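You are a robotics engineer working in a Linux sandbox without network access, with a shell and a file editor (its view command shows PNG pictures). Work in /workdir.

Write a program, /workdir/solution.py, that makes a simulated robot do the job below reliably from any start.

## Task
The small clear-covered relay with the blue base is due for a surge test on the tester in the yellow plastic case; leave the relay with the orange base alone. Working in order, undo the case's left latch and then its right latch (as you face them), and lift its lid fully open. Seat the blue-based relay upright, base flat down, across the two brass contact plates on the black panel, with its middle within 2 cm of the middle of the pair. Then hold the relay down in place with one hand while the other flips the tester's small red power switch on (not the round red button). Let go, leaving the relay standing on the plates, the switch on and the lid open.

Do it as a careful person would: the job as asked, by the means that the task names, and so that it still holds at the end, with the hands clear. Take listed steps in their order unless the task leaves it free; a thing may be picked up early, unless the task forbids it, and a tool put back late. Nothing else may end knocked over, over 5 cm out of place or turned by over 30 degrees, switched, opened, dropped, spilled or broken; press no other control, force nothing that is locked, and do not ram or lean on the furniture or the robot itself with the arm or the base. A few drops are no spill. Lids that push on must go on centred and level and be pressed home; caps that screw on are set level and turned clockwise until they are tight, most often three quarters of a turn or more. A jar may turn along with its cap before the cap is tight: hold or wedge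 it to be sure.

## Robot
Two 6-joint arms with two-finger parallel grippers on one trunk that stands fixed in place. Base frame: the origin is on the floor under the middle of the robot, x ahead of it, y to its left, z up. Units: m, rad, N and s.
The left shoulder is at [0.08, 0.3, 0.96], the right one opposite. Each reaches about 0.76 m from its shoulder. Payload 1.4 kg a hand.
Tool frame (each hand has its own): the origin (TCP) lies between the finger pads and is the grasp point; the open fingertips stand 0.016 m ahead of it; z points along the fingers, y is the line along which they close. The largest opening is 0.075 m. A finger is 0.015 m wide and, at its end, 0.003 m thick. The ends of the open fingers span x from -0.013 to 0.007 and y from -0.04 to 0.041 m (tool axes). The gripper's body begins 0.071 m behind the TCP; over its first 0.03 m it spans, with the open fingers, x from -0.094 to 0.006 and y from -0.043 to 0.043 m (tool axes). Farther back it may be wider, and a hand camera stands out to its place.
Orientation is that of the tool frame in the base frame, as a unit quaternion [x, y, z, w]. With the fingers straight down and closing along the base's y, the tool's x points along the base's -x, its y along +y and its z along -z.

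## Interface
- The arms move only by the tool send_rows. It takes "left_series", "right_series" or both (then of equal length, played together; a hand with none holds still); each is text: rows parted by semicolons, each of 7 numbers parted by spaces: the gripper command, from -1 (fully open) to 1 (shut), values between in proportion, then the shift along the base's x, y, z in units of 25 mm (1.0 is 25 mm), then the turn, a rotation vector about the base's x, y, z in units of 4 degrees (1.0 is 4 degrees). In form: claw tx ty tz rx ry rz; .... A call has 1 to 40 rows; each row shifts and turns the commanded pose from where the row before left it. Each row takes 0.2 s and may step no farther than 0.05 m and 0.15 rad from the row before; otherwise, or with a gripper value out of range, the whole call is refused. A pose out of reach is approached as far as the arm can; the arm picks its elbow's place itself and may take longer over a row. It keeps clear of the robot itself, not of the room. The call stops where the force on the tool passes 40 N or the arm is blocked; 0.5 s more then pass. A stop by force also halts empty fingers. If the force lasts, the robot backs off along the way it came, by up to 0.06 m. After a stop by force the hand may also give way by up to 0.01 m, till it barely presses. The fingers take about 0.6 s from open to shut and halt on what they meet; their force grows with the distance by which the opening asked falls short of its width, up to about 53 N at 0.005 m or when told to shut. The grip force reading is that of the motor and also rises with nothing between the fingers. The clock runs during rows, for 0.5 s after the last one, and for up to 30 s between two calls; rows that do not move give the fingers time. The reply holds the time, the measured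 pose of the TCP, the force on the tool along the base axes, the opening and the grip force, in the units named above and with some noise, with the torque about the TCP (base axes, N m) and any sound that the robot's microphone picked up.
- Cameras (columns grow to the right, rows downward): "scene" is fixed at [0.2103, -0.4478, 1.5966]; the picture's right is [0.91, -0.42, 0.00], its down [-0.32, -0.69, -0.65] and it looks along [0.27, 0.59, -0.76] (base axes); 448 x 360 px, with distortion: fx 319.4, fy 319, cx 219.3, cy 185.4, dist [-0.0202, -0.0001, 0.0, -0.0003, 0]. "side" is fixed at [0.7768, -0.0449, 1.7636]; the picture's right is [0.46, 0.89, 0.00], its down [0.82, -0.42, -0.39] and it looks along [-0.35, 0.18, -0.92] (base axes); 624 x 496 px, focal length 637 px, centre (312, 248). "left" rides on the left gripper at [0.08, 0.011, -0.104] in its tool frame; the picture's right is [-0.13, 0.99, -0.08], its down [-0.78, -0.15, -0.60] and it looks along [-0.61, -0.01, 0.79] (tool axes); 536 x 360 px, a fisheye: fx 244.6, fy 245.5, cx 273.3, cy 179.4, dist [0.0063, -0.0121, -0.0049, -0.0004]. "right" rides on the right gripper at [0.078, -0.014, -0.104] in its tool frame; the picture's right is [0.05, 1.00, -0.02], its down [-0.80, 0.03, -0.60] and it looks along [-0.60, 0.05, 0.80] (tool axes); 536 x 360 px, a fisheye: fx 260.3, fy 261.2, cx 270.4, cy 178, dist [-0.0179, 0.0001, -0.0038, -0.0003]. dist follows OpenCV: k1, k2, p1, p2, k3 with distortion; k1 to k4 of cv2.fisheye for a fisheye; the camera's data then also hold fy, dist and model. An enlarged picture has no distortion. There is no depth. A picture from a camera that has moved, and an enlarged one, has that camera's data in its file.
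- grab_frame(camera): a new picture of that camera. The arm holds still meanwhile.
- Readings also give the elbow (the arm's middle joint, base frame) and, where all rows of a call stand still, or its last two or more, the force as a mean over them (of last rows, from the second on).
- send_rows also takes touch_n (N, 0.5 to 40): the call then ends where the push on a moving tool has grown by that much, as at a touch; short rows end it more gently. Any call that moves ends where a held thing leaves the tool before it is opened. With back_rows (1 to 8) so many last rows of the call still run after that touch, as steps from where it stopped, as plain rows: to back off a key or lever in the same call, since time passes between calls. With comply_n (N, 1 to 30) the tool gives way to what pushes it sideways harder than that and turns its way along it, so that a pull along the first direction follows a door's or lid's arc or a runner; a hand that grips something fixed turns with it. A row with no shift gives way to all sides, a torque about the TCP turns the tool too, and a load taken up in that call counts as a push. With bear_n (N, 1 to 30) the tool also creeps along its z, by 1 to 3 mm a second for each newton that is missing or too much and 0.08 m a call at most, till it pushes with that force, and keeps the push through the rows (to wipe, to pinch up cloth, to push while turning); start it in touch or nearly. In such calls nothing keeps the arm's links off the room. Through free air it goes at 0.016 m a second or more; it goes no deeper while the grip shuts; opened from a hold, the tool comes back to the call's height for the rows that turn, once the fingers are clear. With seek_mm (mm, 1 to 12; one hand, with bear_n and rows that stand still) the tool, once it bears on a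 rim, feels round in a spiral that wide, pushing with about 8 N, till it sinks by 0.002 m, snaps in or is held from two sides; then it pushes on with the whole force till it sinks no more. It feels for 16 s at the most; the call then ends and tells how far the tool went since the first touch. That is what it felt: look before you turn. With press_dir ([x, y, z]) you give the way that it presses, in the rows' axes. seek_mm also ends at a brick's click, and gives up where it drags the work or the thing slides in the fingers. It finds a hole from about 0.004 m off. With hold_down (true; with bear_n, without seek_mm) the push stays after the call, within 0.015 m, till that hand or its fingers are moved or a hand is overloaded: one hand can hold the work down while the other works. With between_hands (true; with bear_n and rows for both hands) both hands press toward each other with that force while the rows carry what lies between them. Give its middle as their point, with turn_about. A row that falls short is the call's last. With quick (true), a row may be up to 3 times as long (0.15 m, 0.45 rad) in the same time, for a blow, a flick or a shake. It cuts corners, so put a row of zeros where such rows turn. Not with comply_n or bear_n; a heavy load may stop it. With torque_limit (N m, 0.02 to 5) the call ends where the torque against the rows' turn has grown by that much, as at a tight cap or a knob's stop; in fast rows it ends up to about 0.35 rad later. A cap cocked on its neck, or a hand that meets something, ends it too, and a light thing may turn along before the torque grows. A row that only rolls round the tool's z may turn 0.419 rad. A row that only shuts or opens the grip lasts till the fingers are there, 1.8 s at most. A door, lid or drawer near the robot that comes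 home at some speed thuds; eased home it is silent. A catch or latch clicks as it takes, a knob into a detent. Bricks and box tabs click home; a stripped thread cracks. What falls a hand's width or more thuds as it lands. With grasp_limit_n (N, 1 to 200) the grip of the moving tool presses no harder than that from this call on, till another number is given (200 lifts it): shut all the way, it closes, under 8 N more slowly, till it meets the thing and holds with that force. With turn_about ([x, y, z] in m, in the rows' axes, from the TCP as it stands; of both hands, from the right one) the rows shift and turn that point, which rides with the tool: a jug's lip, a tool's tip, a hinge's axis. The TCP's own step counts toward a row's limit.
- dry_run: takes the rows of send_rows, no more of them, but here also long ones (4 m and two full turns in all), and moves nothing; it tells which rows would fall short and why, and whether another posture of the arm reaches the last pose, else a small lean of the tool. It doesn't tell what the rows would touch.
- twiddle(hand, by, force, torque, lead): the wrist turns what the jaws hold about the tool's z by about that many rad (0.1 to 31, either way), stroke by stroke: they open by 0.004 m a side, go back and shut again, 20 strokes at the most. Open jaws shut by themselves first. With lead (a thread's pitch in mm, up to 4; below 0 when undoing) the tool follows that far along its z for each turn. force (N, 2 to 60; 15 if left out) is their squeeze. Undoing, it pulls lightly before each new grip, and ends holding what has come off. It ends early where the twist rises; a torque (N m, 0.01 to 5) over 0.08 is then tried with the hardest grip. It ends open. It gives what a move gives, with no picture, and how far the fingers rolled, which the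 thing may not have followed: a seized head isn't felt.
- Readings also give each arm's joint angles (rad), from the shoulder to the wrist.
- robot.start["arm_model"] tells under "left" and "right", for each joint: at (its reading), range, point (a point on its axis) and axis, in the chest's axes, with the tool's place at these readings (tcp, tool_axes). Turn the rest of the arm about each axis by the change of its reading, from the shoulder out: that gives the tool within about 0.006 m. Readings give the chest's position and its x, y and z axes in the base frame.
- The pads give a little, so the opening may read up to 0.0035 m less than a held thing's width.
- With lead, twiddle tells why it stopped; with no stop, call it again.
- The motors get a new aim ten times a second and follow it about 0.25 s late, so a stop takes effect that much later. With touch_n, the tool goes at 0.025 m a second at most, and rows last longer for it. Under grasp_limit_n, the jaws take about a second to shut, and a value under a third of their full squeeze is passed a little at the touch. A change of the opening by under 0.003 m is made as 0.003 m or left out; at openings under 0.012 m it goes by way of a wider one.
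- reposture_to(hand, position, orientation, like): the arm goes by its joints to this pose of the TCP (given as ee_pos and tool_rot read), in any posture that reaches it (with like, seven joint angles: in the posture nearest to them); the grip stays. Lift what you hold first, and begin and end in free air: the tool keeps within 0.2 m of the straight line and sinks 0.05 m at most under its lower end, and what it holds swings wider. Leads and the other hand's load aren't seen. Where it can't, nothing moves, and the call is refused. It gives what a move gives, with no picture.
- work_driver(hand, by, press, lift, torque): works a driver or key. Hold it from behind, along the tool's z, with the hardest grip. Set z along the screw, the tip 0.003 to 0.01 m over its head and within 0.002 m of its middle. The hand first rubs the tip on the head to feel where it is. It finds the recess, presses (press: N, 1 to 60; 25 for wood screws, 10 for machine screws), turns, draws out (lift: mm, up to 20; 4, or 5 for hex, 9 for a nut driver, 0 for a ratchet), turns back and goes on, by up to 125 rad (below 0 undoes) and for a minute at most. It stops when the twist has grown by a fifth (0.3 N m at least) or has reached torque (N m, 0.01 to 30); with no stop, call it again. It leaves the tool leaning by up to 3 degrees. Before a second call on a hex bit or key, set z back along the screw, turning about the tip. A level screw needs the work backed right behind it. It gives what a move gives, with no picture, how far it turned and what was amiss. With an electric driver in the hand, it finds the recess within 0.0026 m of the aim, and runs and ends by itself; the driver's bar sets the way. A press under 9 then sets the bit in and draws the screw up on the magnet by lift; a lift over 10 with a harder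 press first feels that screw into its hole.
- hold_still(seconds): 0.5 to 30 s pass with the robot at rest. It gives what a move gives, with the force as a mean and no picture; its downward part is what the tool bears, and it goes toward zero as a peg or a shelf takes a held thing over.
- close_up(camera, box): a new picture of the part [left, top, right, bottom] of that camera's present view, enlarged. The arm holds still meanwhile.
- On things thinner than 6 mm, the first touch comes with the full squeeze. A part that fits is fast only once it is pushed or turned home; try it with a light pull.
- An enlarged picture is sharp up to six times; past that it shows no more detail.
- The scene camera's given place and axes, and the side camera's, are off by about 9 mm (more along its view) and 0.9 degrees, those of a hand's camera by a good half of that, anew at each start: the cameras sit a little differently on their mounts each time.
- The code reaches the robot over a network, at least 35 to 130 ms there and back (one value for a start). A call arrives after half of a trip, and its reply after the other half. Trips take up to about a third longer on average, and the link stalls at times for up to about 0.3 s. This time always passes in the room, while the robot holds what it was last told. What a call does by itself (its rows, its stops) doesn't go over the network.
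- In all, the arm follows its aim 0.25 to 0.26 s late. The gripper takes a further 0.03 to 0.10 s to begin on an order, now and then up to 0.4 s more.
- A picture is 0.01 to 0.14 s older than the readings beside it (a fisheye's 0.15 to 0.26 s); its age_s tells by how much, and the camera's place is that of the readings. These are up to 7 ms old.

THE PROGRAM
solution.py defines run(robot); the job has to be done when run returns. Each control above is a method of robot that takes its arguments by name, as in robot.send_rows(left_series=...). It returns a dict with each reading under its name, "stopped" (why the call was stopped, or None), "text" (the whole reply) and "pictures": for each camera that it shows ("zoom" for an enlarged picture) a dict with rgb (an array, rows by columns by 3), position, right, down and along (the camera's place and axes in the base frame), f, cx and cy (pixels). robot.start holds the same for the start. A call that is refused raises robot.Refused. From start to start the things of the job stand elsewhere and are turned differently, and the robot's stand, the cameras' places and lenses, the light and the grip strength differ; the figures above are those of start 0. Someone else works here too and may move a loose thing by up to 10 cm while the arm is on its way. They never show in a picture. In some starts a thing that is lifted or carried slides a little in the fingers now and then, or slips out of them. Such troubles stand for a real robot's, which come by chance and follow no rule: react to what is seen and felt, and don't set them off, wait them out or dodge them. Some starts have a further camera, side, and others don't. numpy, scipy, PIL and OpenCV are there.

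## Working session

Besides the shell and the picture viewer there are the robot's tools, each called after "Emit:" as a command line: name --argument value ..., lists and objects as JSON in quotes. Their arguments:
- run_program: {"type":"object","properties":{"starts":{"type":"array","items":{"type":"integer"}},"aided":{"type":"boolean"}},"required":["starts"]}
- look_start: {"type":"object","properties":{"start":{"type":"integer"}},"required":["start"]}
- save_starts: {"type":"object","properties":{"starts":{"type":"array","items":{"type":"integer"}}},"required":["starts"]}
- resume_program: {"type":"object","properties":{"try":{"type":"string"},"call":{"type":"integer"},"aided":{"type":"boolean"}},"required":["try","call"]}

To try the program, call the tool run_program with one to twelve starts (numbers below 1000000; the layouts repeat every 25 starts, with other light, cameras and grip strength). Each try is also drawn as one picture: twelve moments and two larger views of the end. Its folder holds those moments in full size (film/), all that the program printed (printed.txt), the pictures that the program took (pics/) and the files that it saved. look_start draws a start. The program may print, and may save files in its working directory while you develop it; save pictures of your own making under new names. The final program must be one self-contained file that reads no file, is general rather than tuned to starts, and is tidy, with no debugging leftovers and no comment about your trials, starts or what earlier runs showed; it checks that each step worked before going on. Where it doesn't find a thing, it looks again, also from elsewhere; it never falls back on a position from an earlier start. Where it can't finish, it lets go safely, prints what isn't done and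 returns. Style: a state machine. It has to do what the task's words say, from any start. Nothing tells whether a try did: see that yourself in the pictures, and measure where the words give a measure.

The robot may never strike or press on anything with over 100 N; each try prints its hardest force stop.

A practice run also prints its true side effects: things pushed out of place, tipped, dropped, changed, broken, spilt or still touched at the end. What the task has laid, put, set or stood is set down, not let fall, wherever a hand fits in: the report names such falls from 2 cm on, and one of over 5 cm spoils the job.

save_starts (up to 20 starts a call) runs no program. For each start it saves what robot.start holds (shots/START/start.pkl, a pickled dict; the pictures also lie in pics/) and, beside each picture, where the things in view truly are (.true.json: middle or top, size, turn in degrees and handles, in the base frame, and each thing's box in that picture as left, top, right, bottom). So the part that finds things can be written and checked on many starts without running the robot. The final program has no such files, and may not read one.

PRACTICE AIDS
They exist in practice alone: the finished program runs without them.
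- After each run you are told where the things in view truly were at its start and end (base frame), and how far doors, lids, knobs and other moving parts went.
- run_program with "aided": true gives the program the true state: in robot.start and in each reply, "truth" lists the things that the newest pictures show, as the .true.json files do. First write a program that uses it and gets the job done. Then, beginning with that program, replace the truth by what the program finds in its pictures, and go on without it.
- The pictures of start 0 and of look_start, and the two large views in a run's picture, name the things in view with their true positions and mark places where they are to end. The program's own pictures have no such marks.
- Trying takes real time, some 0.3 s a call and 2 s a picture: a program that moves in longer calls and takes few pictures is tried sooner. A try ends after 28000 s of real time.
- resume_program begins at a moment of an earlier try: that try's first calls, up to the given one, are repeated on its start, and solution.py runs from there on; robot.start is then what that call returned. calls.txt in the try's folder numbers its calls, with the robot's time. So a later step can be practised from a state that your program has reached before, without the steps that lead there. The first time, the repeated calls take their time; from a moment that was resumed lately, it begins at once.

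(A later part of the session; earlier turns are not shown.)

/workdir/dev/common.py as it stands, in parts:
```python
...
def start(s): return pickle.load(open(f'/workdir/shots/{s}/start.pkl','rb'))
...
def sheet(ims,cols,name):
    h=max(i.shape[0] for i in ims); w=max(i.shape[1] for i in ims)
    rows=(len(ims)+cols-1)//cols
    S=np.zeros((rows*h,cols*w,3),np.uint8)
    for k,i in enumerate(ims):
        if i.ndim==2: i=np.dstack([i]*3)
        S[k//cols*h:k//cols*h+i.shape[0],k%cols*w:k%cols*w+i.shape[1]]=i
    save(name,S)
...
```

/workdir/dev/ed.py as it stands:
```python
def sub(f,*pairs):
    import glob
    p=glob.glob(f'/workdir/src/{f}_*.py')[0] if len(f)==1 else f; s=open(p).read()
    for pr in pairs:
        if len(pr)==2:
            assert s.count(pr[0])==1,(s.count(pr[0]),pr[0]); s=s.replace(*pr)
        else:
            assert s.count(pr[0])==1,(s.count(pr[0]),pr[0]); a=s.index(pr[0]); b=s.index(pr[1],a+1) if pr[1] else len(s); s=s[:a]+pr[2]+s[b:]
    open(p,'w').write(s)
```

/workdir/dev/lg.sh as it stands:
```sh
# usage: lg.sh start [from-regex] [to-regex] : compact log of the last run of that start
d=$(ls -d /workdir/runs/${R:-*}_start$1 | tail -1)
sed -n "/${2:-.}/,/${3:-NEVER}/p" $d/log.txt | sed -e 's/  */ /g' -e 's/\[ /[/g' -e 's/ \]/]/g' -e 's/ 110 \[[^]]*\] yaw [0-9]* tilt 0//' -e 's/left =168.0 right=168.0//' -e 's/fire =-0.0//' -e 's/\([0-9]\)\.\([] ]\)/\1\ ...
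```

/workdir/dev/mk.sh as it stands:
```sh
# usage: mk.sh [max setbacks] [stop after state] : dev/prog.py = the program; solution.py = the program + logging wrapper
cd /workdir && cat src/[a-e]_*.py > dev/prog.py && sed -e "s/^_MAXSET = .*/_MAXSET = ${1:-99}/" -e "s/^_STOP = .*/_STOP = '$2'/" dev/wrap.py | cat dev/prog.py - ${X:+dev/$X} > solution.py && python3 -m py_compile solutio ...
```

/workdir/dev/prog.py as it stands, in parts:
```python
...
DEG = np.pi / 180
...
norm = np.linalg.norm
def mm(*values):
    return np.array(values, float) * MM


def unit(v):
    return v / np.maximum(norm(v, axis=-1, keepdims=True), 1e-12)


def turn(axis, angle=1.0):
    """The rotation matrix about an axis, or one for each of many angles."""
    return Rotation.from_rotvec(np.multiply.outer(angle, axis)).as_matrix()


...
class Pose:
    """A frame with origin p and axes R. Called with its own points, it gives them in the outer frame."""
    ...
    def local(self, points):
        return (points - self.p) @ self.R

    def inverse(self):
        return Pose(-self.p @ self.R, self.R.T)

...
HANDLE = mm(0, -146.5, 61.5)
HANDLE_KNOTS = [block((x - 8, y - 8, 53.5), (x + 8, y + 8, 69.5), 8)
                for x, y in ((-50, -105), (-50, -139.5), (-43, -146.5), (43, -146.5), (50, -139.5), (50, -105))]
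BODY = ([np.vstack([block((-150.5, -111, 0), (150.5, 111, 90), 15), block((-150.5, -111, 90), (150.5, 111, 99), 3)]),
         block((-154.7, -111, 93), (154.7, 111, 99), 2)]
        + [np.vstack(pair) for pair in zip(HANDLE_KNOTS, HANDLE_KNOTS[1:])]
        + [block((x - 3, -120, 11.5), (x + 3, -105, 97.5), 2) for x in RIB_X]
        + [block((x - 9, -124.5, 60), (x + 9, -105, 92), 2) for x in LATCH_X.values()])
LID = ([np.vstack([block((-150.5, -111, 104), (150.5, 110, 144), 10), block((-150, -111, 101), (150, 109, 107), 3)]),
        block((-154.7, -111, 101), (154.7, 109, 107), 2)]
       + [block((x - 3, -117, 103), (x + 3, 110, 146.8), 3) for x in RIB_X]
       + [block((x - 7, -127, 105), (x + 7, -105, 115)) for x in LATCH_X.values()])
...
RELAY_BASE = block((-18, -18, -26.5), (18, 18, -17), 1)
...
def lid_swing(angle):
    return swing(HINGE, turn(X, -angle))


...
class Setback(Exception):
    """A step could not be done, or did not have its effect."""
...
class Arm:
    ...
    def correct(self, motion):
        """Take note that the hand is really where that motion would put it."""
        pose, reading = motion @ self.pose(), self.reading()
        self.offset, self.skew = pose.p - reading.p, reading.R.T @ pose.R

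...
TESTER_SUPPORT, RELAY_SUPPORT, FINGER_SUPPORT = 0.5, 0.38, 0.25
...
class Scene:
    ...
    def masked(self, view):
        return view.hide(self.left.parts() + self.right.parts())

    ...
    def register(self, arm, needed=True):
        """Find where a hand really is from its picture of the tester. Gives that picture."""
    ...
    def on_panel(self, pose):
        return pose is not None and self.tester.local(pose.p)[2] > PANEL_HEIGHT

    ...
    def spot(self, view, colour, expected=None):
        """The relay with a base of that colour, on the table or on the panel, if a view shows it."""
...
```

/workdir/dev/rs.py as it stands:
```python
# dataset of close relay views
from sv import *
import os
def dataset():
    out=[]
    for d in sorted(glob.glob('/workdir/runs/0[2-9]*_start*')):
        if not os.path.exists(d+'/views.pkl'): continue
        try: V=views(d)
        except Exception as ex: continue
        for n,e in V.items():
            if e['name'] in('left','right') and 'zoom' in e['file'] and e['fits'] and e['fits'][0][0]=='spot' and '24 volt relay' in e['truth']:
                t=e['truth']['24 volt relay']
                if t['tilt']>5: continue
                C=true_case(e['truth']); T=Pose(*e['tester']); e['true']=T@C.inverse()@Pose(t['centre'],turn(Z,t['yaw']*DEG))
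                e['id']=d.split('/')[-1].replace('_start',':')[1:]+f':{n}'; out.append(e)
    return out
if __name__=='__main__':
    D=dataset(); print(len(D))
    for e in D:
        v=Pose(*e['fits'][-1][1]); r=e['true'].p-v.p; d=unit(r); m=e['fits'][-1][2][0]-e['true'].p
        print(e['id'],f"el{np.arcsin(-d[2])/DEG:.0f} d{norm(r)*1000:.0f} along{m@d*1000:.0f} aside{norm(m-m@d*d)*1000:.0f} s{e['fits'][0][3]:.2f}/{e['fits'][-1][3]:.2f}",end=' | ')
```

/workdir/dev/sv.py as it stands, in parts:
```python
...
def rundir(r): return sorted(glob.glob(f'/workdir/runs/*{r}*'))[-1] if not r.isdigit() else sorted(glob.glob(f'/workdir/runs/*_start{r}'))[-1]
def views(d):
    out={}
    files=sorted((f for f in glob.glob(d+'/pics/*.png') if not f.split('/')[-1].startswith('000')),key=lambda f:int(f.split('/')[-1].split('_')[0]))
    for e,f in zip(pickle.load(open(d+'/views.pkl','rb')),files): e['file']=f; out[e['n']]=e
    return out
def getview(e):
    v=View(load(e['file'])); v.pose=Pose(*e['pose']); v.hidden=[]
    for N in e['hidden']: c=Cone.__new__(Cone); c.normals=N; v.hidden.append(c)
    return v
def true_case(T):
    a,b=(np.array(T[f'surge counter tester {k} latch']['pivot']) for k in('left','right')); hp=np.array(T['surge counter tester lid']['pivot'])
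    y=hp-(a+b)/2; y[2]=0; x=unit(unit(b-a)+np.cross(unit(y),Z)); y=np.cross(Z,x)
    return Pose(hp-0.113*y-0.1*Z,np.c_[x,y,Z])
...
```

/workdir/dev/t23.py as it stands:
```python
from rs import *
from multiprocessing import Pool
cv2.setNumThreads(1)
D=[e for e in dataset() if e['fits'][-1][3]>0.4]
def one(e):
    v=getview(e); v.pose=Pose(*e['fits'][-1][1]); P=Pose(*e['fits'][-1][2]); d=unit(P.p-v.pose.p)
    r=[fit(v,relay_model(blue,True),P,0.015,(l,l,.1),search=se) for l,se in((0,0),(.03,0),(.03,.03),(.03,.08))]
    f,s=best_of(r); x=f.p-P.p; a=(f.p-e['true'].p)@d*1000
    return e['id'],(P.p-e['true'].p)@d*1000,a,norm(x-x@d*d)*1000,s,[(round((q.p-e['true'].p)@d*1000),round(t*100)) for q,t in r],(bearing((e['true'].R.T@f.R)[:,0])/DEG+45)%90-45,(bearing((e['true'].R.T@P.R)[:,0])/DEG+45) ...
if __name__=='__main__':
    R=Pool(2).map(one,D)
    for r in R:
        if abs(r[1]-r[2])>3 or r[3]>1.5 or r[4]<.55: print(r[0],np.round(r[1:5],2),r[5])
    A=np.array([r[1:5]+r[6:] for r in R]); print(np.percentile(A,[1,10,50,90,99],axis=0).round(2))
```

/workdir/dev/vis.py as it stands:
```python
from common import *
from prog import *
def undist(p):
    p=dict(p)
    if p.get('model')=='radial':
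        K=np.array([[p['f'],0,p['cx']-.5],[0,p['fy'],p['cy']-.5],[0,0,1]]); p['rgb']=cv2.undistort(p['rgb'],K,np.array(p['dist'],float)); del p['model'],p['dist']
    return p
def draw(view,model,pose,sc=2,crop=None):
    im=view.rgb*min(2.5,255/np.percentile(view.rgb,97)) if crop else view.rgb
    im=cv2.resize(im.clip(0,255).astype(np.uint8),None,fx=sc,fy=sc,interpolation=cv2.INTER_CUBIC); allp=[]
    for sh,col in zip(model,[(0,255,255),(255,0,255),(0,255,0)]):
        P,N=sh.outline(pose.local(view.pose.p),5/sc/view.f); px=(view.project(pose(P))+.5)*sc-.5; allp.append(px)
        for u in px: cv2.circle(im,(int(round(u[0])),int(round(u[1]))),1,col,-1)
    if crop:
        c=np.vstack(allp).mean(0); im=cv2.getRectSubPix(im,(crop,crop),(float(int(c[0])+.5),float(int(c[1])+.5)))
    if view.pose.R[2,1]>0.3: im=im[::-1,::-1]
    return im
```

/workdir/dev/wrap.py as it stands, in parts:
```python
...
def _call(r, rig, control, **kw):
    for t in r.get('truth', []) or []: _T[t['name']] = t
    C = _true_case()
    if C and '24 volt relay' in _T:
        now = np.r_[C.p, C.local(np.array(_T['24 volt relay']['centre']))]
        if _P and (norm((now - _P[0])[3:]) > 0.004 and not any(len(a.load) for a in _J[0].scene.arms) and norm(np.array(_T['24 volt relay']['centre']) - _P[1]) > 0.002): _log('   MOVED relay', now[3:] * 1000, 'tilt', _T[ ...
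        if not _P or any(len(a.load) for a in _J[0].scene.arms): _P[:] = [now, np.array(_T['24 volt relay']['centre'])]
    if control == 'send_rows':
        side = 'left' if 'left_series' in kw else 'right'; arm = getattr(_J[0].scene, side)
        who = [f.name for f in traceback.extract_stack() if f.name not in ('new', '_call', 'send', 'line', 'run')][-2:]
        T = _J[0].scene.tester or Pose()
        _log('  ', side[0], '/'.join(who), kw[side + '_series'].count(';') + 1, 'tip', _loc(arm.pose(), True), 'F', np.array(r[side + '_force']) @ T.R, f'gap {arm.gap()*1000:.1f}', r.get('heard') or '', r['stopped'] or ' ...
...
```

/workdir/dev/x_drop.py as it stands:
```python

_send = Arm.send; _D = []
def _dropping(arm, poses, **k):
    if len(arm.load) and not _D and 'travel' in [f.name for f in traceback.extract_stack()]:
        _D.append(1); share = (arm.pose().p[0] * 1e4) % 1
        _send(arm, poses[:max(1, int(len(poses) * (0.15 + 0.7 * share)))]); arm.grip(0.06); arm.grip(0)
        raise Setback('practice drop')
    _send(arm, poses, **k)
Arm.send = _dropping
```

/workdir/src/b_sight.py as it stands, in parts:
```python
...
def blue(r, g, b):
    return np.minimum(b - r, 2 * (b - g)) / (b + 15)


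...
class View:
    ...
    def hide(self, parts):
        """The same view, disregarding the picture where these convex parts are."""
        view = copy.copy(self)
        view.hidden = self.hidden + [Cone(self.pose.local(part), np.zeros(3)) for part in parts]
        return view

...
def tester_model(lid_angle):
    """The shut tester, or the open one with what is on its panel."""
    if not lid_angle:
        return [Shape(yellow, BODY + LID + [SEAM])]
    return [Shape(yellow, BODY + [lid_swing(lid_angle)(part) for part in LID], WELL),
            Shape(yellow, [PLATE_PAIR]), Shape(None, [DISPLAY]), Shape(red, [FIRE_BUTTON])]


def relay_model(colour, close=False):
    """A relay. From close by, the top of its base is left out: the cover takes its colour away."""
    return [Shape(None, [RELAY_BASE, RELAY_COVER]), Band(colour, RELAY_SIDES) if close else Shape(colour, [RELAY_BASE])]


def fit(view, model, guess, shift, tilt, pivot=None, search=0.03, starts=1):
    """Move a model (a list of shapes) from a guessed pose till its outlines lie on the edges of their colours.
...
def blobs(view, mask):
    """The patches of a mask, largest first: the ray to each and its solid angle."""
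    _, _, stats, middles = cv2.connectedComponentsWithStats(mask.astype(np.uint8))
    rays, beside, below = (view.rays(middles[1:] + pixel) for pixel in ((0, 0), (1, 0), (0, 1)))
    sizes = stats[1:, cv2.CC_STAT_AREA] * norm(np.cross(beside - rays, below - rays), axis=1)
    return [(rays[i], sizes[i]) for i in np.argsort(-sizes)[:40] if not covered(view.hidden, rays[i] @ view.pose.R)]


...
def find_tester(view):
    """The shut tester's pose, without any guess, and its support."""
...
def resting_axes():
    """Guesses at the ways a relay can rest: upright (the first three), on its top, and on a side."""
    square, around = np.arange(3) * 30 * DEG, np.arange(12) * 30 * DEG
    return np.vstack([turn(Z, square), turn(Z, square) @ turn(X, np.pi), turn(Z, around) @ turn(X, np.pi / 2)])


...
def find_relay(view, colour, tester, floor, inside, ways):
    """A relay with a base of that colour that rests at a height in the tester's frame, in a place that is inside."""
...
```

View /workdir/dev/v/s.png

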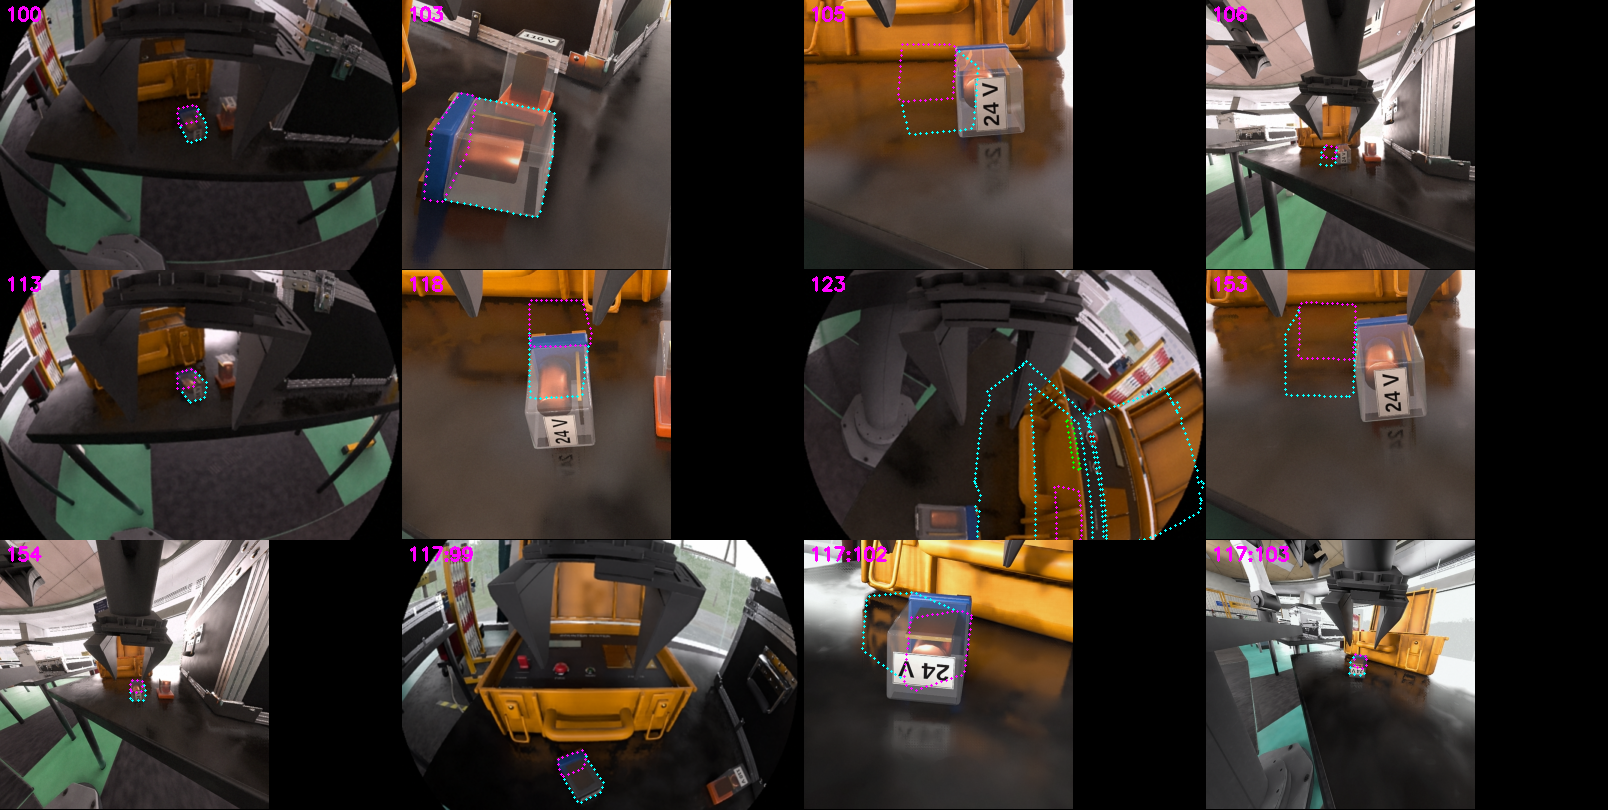

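```bash
cd /workdir/dev; python3 - <<'E'
from ed import sub
sub('d',('''    def register(self, arm):''','''    def find_tester(self):''','''    def register(self, arm, needed=True):
        """Find where a hand really is from its picture of the tester. Gives that picture."""
        view, hand = self.masked(arm.view()), arm.pose().p
        for shift, tilt, starts in ((0.02, 0.05, 6), (0.03, 0.1, 20)):
            pose, support = fit(view, tester_model(self.lid), self.tester, shift, tilt, hand, search=0.1, starts=starts)
            motion = self.tester @ pose.inverse()
            if support > TESTER_SUPPORT and norm(motion(hand) - hand) < 0.06:
                arm.correct(motion)
                view.pose = motion @ view.pose
                return view
        if needed:
            raise Setback(f"the {arm.side} hand doesn't see the tester where it was")
        return view

'''),
('''        if expected:
            pose, support = fit(''','''        if self.lid and colour is blue:''','''        for shift, starts in ((0.008, 4), (0.018, 12)) if expected else ():
            pose, support = fit(view, relay_model(colour, True), expected, shift, 0.15 * Z, search=0.08, starts=starts)
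            if support > 1.4 * RELAY_SUPPORT:
                return pose
        body, lid = [tester(BODY[0]), tester(np.vstack(HANDLE_KNOTS))], [(tester @ lid_swing(self.lid))(LID[0])]
        if colour is blue and tester.local(view.pose.p)[1] < HANDLE[1]:
            body = lid = []
        view = view.hide(lid)
        floors = [(view.hide(body), 0, lambda p: norm(p - mm(50, -120, 0)) < 0.38 and any(abs(p[:2]) > (0.15, 0.11)))]
'''),
('''            view = eye.view() if eye in self.arms else eye.view(self.tester(place), 0.24)
            found = self.spot(self.masked(view), colour)
''','''                view = self.register(eye, needed=False)
            else:
                view = self.masked(eye.view(self.tester(place), 0.24))
            found = self.spot(view, colour)
'''))
sub('b',('''            base = R @ RELAY_BASE.mean(0) - 0.01 * abs(R[2, 2]) * unit(ray * [1, 1, 0])
''','''            base = R @ (RELAY_BASE.mean(0) - 0.01 * unit(ray @ R * [1, 1, 0]))
'''))
sub('e',('''        if scene.on_panel(expected):
            scene.register(arm)
        for radius''','''        scene.register(arm, needed=scene.on_panel(expected))
        for radius'''))
E
X=x_drop.py sh mk.sh 6 SEAT_RELAY; cat > t24.py <<'E'
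from sv import *
import time
class S(Scene):
    def __init__(s): pass
for a in sys.argv[1:]:
    r,n=a.split(':'); e=views(rundir(r))[int(n)]; v=getview(e); s=S(); s.tester=Pose(*e['tester']); s.lid=e['lid']
    if e['fits']: v.pose=Pose(*e['fits'][0][1])
    t=time.time(); P=s.spot(v,blue); C=true_case(e['truth'])
    print(a,P and ((s.tester.local(P.p)*1000).round(),P.R[:,2].round(1)),(C.local(np.array(e['truth']['24 volt relay']['centre']))*1000).round(),f'{time.time()-t:.0f}s')
E
python3 t24.py 102:100 102:103 102:105 102:106 102:113 102:118 102:153 102:154 117:99 117:102 117:103; R=031 sh lg.sh 117 'RIGHT_LATCH ->' | grep '==\|relay \[\|!!' | cut -c1-60,120-200;  R=031 sh lg.sh 111 'practice' | grep '==\|relay \[\|!!' | grep -v find_ | sed 's/TRUE.*lid=105.0//'
```

```text
102:100 (array([ 108., -207.,   14.]), array([-0.8, -0.7,  0. ])) [  80. -210.   18.] 4s
102:103 (array([  74., -186.,    8.]), array([-0.8, -0.6,  0. ])) [  80. -210.   18.] 4s
102:105 None [  80. -210.   18.] 1s
102:106 None [  80. -210.   18.] 0s
102:113 (array([ 113., -179.,   22.]), array([-0.7, -0.7,  0. ])) [  80. -210.   18.] 4s
102:118 (array([ 101., -177.,   21.]), array([-0.7, -0.7,  0. ])) [  80. -210.   18.] 4s
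102:153 None [  93. -249.   18.] 3s
102:154 None [  93. -249.   18.] 3s
117:99 (array([ -10., -166.,   15.]), array([-0.5, -0.9,  0. ])) [ -14. -183.   17.] 4s
117:102 (array([ -16., -166.,   25.]), array([-0.4, -0.9,  0. ])) [ -14. -183.   17.] 2s
117:103 (array([ -48., -121.,   14.]), array([-0.9,  0.4,  0. ])) [ -14. -183.   17.] 1s
[47] == RIGHT_LATCH -> OPEN_LID cpu 29 t 97 TRUE case [604.4 0
[49] == OPEN_LID -> BRING_NEAR cpu 29 t 102 TRUE case [604.4 0
[61] == BRING_NEAR -> OPEN_LID cpu 31 t 123 TRUE case [583.3 0
[78] == OPEN_LID -> SEAT_RELAY cpu 52 t 159 TRUE case [585.7t 0 power=-18.0 
[81] relay [84.7 -239.5 29] h-91 t180 y71 TRUE case [585.7 -0 power=-18.0 
[84] relay [88.3 -239.9 29] h-69 t180 y70 TRUE case [585.7 -0 power=-18.0 
[90] !! SETBACK practice drop TRUE case [585.7 -41.6 748] -58.0 
[103] !! SETBACK the relay isn't where it was TRUE case [585tilt 91 power=-18.0 
[113] == SEAT_RELAY -> MAKE_ROOM cpu 85 t 259 TRUE case [585tilt 91 power=-18.0 
[127] == MAKE_ROOM -> MAKE_ROOM cpu 91 t 285 TRUE case [612.lt 91 power=-18.0 
[131] relay [-0.6 -222.3 18] h-152 t90 y28 TRUE case [612.1  91 power=-18.0 
[134] relay [-1.7 -221.6 18] h-152 t90 y28 TRUE case [612.1  91 power=-18.0 
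[152] relay [127.2 -258.8 29] h-42 t180 y84 TRUE case [612.1lt 0 power=-18.0 
[152] == MAKE_ROOM -> SEAT_RELAY cpu 103 t 325 TRUE case [61 tilt 0 power=-18.0 
[156] relay [130.2 -244.9 29] h44 t180 y87 TRUE case [612.1 t 0 power=-18.0 
[158] relay [129 -244.7 29] h-31 t180 y88 TRUE case [612.1 - 0 power=-18.0 
[176] relay [73.5 4.1 113] h-59 t180 y163 TRUE case [612.1 -power=-18.0 
[176] == SEAT_RELAY -> SWITCH_ON cpu 126 t 376 TRUE case [61lt 0 power=-18.0 
[84] !! SETBACK practice drop  24 [-13.6 -158.4 17] yaw 14 tilt 91 power=-18.0 
[98] == SEAT_RELAY -> MAKE_ROOM cpu 77 t 235  24 [-13.6 -158.4 17] yaw 14 tilt 91 power=-18.0 
[112] == MAKE_ROOM -> MAKE_ROOM cpu 82 t 260  24 [-1.5 -196.1 17] yaw 15 tilt 91 power=-18.0 
[116] relay [-0.3 -203.5 18] h-255 t90 y-75  24 [-1.5 -196.1 17] yaw 15 tilt 91 power=-18.0 
[119] relay [1.9 -204.4 18] h-256 t90 y-76  24 [-1.5 -196.1 17] yaw 15 tilt 91 power=-18.0 
[136] relay [161.7 -276 29] h-266 t180 y91  24 [162.6 -273.9 28] yaw 1 tilt 0 power=-18.0 
[136] == MAKE_ROOM -> SEAT_RELAY cpu 96 t 310  24 [162.6 -273.9 28] yaw 1 tilt 0 power=-18.0 
[140] relay [163.4 -276.3 29] h-255 t180 y90  24 [162.6 -273.9 28] yaw 1 tilt 0 power=-18.0 
[142] relay [164.5 -276.5 29] h-115 t180 y90  24 [162.6 -273.9 28] yaw 1 tilt 0 power=-18.0 
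[164] relay [73.8 3 113] h-186 t180 y148  24 [72 0.8 112] yaw 60 tilt 0 power=-18.0 
[164] == SEAT_RELAY -> SWITCH_ON cpu 114 t 358  24 [72 0.8 112] yaw 60 tilt 0 power=-18.0 
```

```bash
cd /workdir/dev; cat > t25.py <<'E'
from sv import *
import time
ims=[]
for a in sys.argv[1:]:
    r,n=a.split(':'); e=views(rundir(r))[int(n)]; v=getview(e); T=Pose(*e['tester']); v.pose=Pose(*e['fits'][0][1])
    tint=blue(*cv2.split(v.rgb)); B=blobs(v,(tint>0.17)&(tint>cv2.blur(np.maximum(tint,0),(61,61))+0.1))
    print(a,[(b[0][2].round(2),f'{b[1]:.1e}') for b in B[:3]],[round(find_relay(v,blue,T,0,lambda p:1,w)[1],2) for w in np.split(resting_axes(),[3])])
    G=Pose(*e['fits'][0][2]); C=true_case(e['truth']); G=Pose((T@C.inverse())(np.array(e['truth']['24 volt relay']['centre'])),T.R@turn(Z,(10 if r=='102' else 28)*DEG)@turn(X,np.pi/2))
    for close in(True,False):
        P,s=fit(v,relay_model(blue,close),G,0.018,.15*Z,search=.08,starts=12); print('  ',close,round(s,2),((P.p-G.p)*1000).round())
        ims.append(lab(draw(v,relay_model(blue,close),P,norm(P.p-v.pose.p)/v.f*2600,260),a))
sheet(ims,6,'v/s.png')
E
python3 t25.py 102:105 102:153 117:102
```

```text
102:105 [(np.float64(-0.18), '1.7e-03')] [np.float64(0.25), np.float64(0.18)]
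   True 0.41 [31. -2. 15.]
   False 0.33 [33.  2. 14.]
102:153 [(np.float64(-0.31), '3.7e-03')] [np.float64(0.18), np.float64(0.3)]
   True 0.2 [22. -6. 10.]
   False 0.31 [23. -6. 10.]
117:102 [(np.float64(-0.26), '8.5e-03'), (np.float64(-0.37), '4.7e-04'), (np.float64(-0.51), '3.3e-04')] [np.float64(0.34), np.float64(0.46)]
   True 0.56 [ 6. -5. 11.]
   False 0.48 [ 8.  0. 11.]
```

View /workdir/dev/v/s.png

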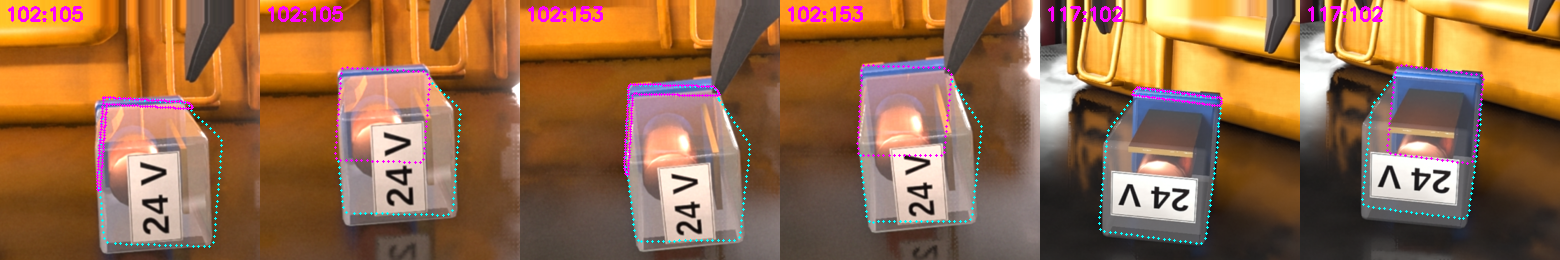

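```bash
cd /workdir/dev; python3 - <<'E'
from ed import sub
sub('b',('''if (eye - side.mean(0))[:2] @ side.mean(0)[:2] > 0]''','''if unit(eye - side.mean(0))[:2] @ unit(side.mean(0)[:2]) > 0.15]'''))
sub('d',('''            pose, support = fit(view, relay_model(colour, True), expected, shift, 0.15 * Z, search=0.08, starts=starts)
            if support > 1.4 * RELAY_SUPPORT:
                return pose
''','''            findings.append(fit(view, relay_model(colour, True), expected, shift, 0.15 * Z, search=0.08, starts=starts))
            if findings[-1][1] > 1.4 * RELAY_SUPPORT:
                return findings[-1][0]
'''))
E
X=x_drop.py sh mk.sh 6 SEAT_RELAY; sed -i 's/for close in(True,False):/for close in(True,1):/; s/; print(.  .,close/\n        if close is 1: P,s=best_of(fit(v,relay_model(blue,True),P,.015,(l,l,.1),search=se) for l,se in((0,0),(.03,0),(.03,.03),(.03,.08)))\n        print("  ",close/' t25.py; python3 -W ignore t25.py 102:105 102:153 117:102; OMP_NUM_THREADS=1 python3 t23.py
```

```text
102:105 [(np.float64(-0.18), '1.7e-03')] [np.float64(0.25), np.float64(0.18)]
   True 0.44 [31.  1. 15.]
   1 0.78 [28. -1. 15.]
102:153 [(np.float64(-0.31), '3.7e-03')] [np.float64(0.18), np.float64(0.3)]
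   True 0.4 [22. -6. 10.]
   1 0.75 [20. -9. 11.]
117:102 [(np.float64(-0.26), '8.5e-03'), (np.float64(-0.37), '4.7e-04'), (np.float64(-0.51), '3.3e-04')] [np.float64(0.34), np.float64(0.46)]
   True 0.56 [ 6. -5. 11.]
   1 0.75 [ 7. -2. 10.]
23:10:88 [23.22  3.84  4.48  0.67] [(4, 66), (4, 67), (4, 67), (4, 67)]
25:4:98 [1.7  1.73 0.03 0.55] [(2, 55), (2, 55), (2, 55), (2, 55)]
25:6:113 [9.81 0.45 1.92 0.77] [(1, 68), (0, 77), (0, 76), (0, 77)]
29:113:83 [34.29  3.97  7.17  0.66] [(35, 58), (35, 59), (35, 59), (4, 66)]
29:113:90 [20.21 -2.6   5.38  0.69] [(25, 56), (21, 55), (-3, 69), (-3, 69)]
29:113:93 [45.7  -0.92 10.1   0.68] [(46, 51), (45, 53), (45, 52), (-1, 68)]
29:113:100 [21.98 -3.83  6.54  0.67] [(23, 61), (22, 61), (22, 60), (-4, 67)]
29:113:103 [24.05  0.92  6.01  0.7 ] [(25, 55), (25, 56), (25, 56), (1, 70)]
29:114:67 [23.26 -0.68  5.74  0.72] [(24, 67), (23, 67), (23, 67), (-1, 72)]
[[-8.65e+00 -8.21e+00  0.00e+00  6.30e-01 -3.41e+00 -3.44e+00]
 [-3.33e+00 -2.90e+00  2.00e-02  7.10e-01 -1.61e+00 -1.69e+00]
 [-8.10e-01 -1.80e-01  2.80e-01  7.80e-01 -6.00e-02 -1.00e-01]
 [ 6.18e+00  5.24e+00  4.20e-01  8.30e-01  1.47e+00  1.32e+00]
 [ 3.05e+01  1.18e+01  6.94e+00  8.60e-01  3.68e+00  3.57e+00]]
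```

View /workdir/dev/v/s.png

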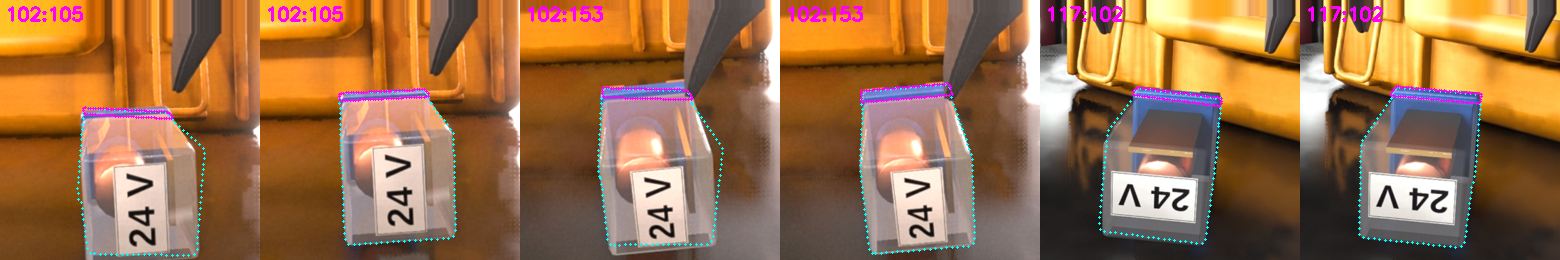

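```bash
cd /workdir/dev; python3 - <<'E'
from ed import sub
sub('d',('''        for shift, starts in ((0.008, 4), (0.018, 12)) if expected else ():
            findings.append(fit(view, relay_model(colour, True), expected, shift, 0.15 * Z, search=0.08, starts=starts))
''','''        for shift, tilt, starts in ((0.008, 0.15 * Z, 4), (0.018, (0.03, 0.03, 0.15), 12)) if expected else ():
            findings.append(fit(view, relay_model(colour, True), expected, shift, tilt, search=0.08, starts=starts))
'''),
('''        if needed:
            raise Setback''','''        if needed:
            arm.forget_correction()
            raise Setback'''))
sub('c',('''    def send(self, poses''','''    def forget_correction(self):
        self.offset, self.skew = np.zeros(3), np.eye(3)

    def send(self, poses'''))
E
cat > x_noside.py <<'E'

_run = run
def run(robot):
    robot.start['pictures'].pop('side', None); _run(robot)
E
cat x_drop.py x_noside.py > x_both.py; sed -i "s/not in ('new', '_call', 'send', 'line', 'run')/not in ('new', '_call', 'send', 'line', 'run', '_dropping')/" wrap.py; X=x_both.py sh mk.sh 5 SEAT_RELAY
```

```text
(no output)
```

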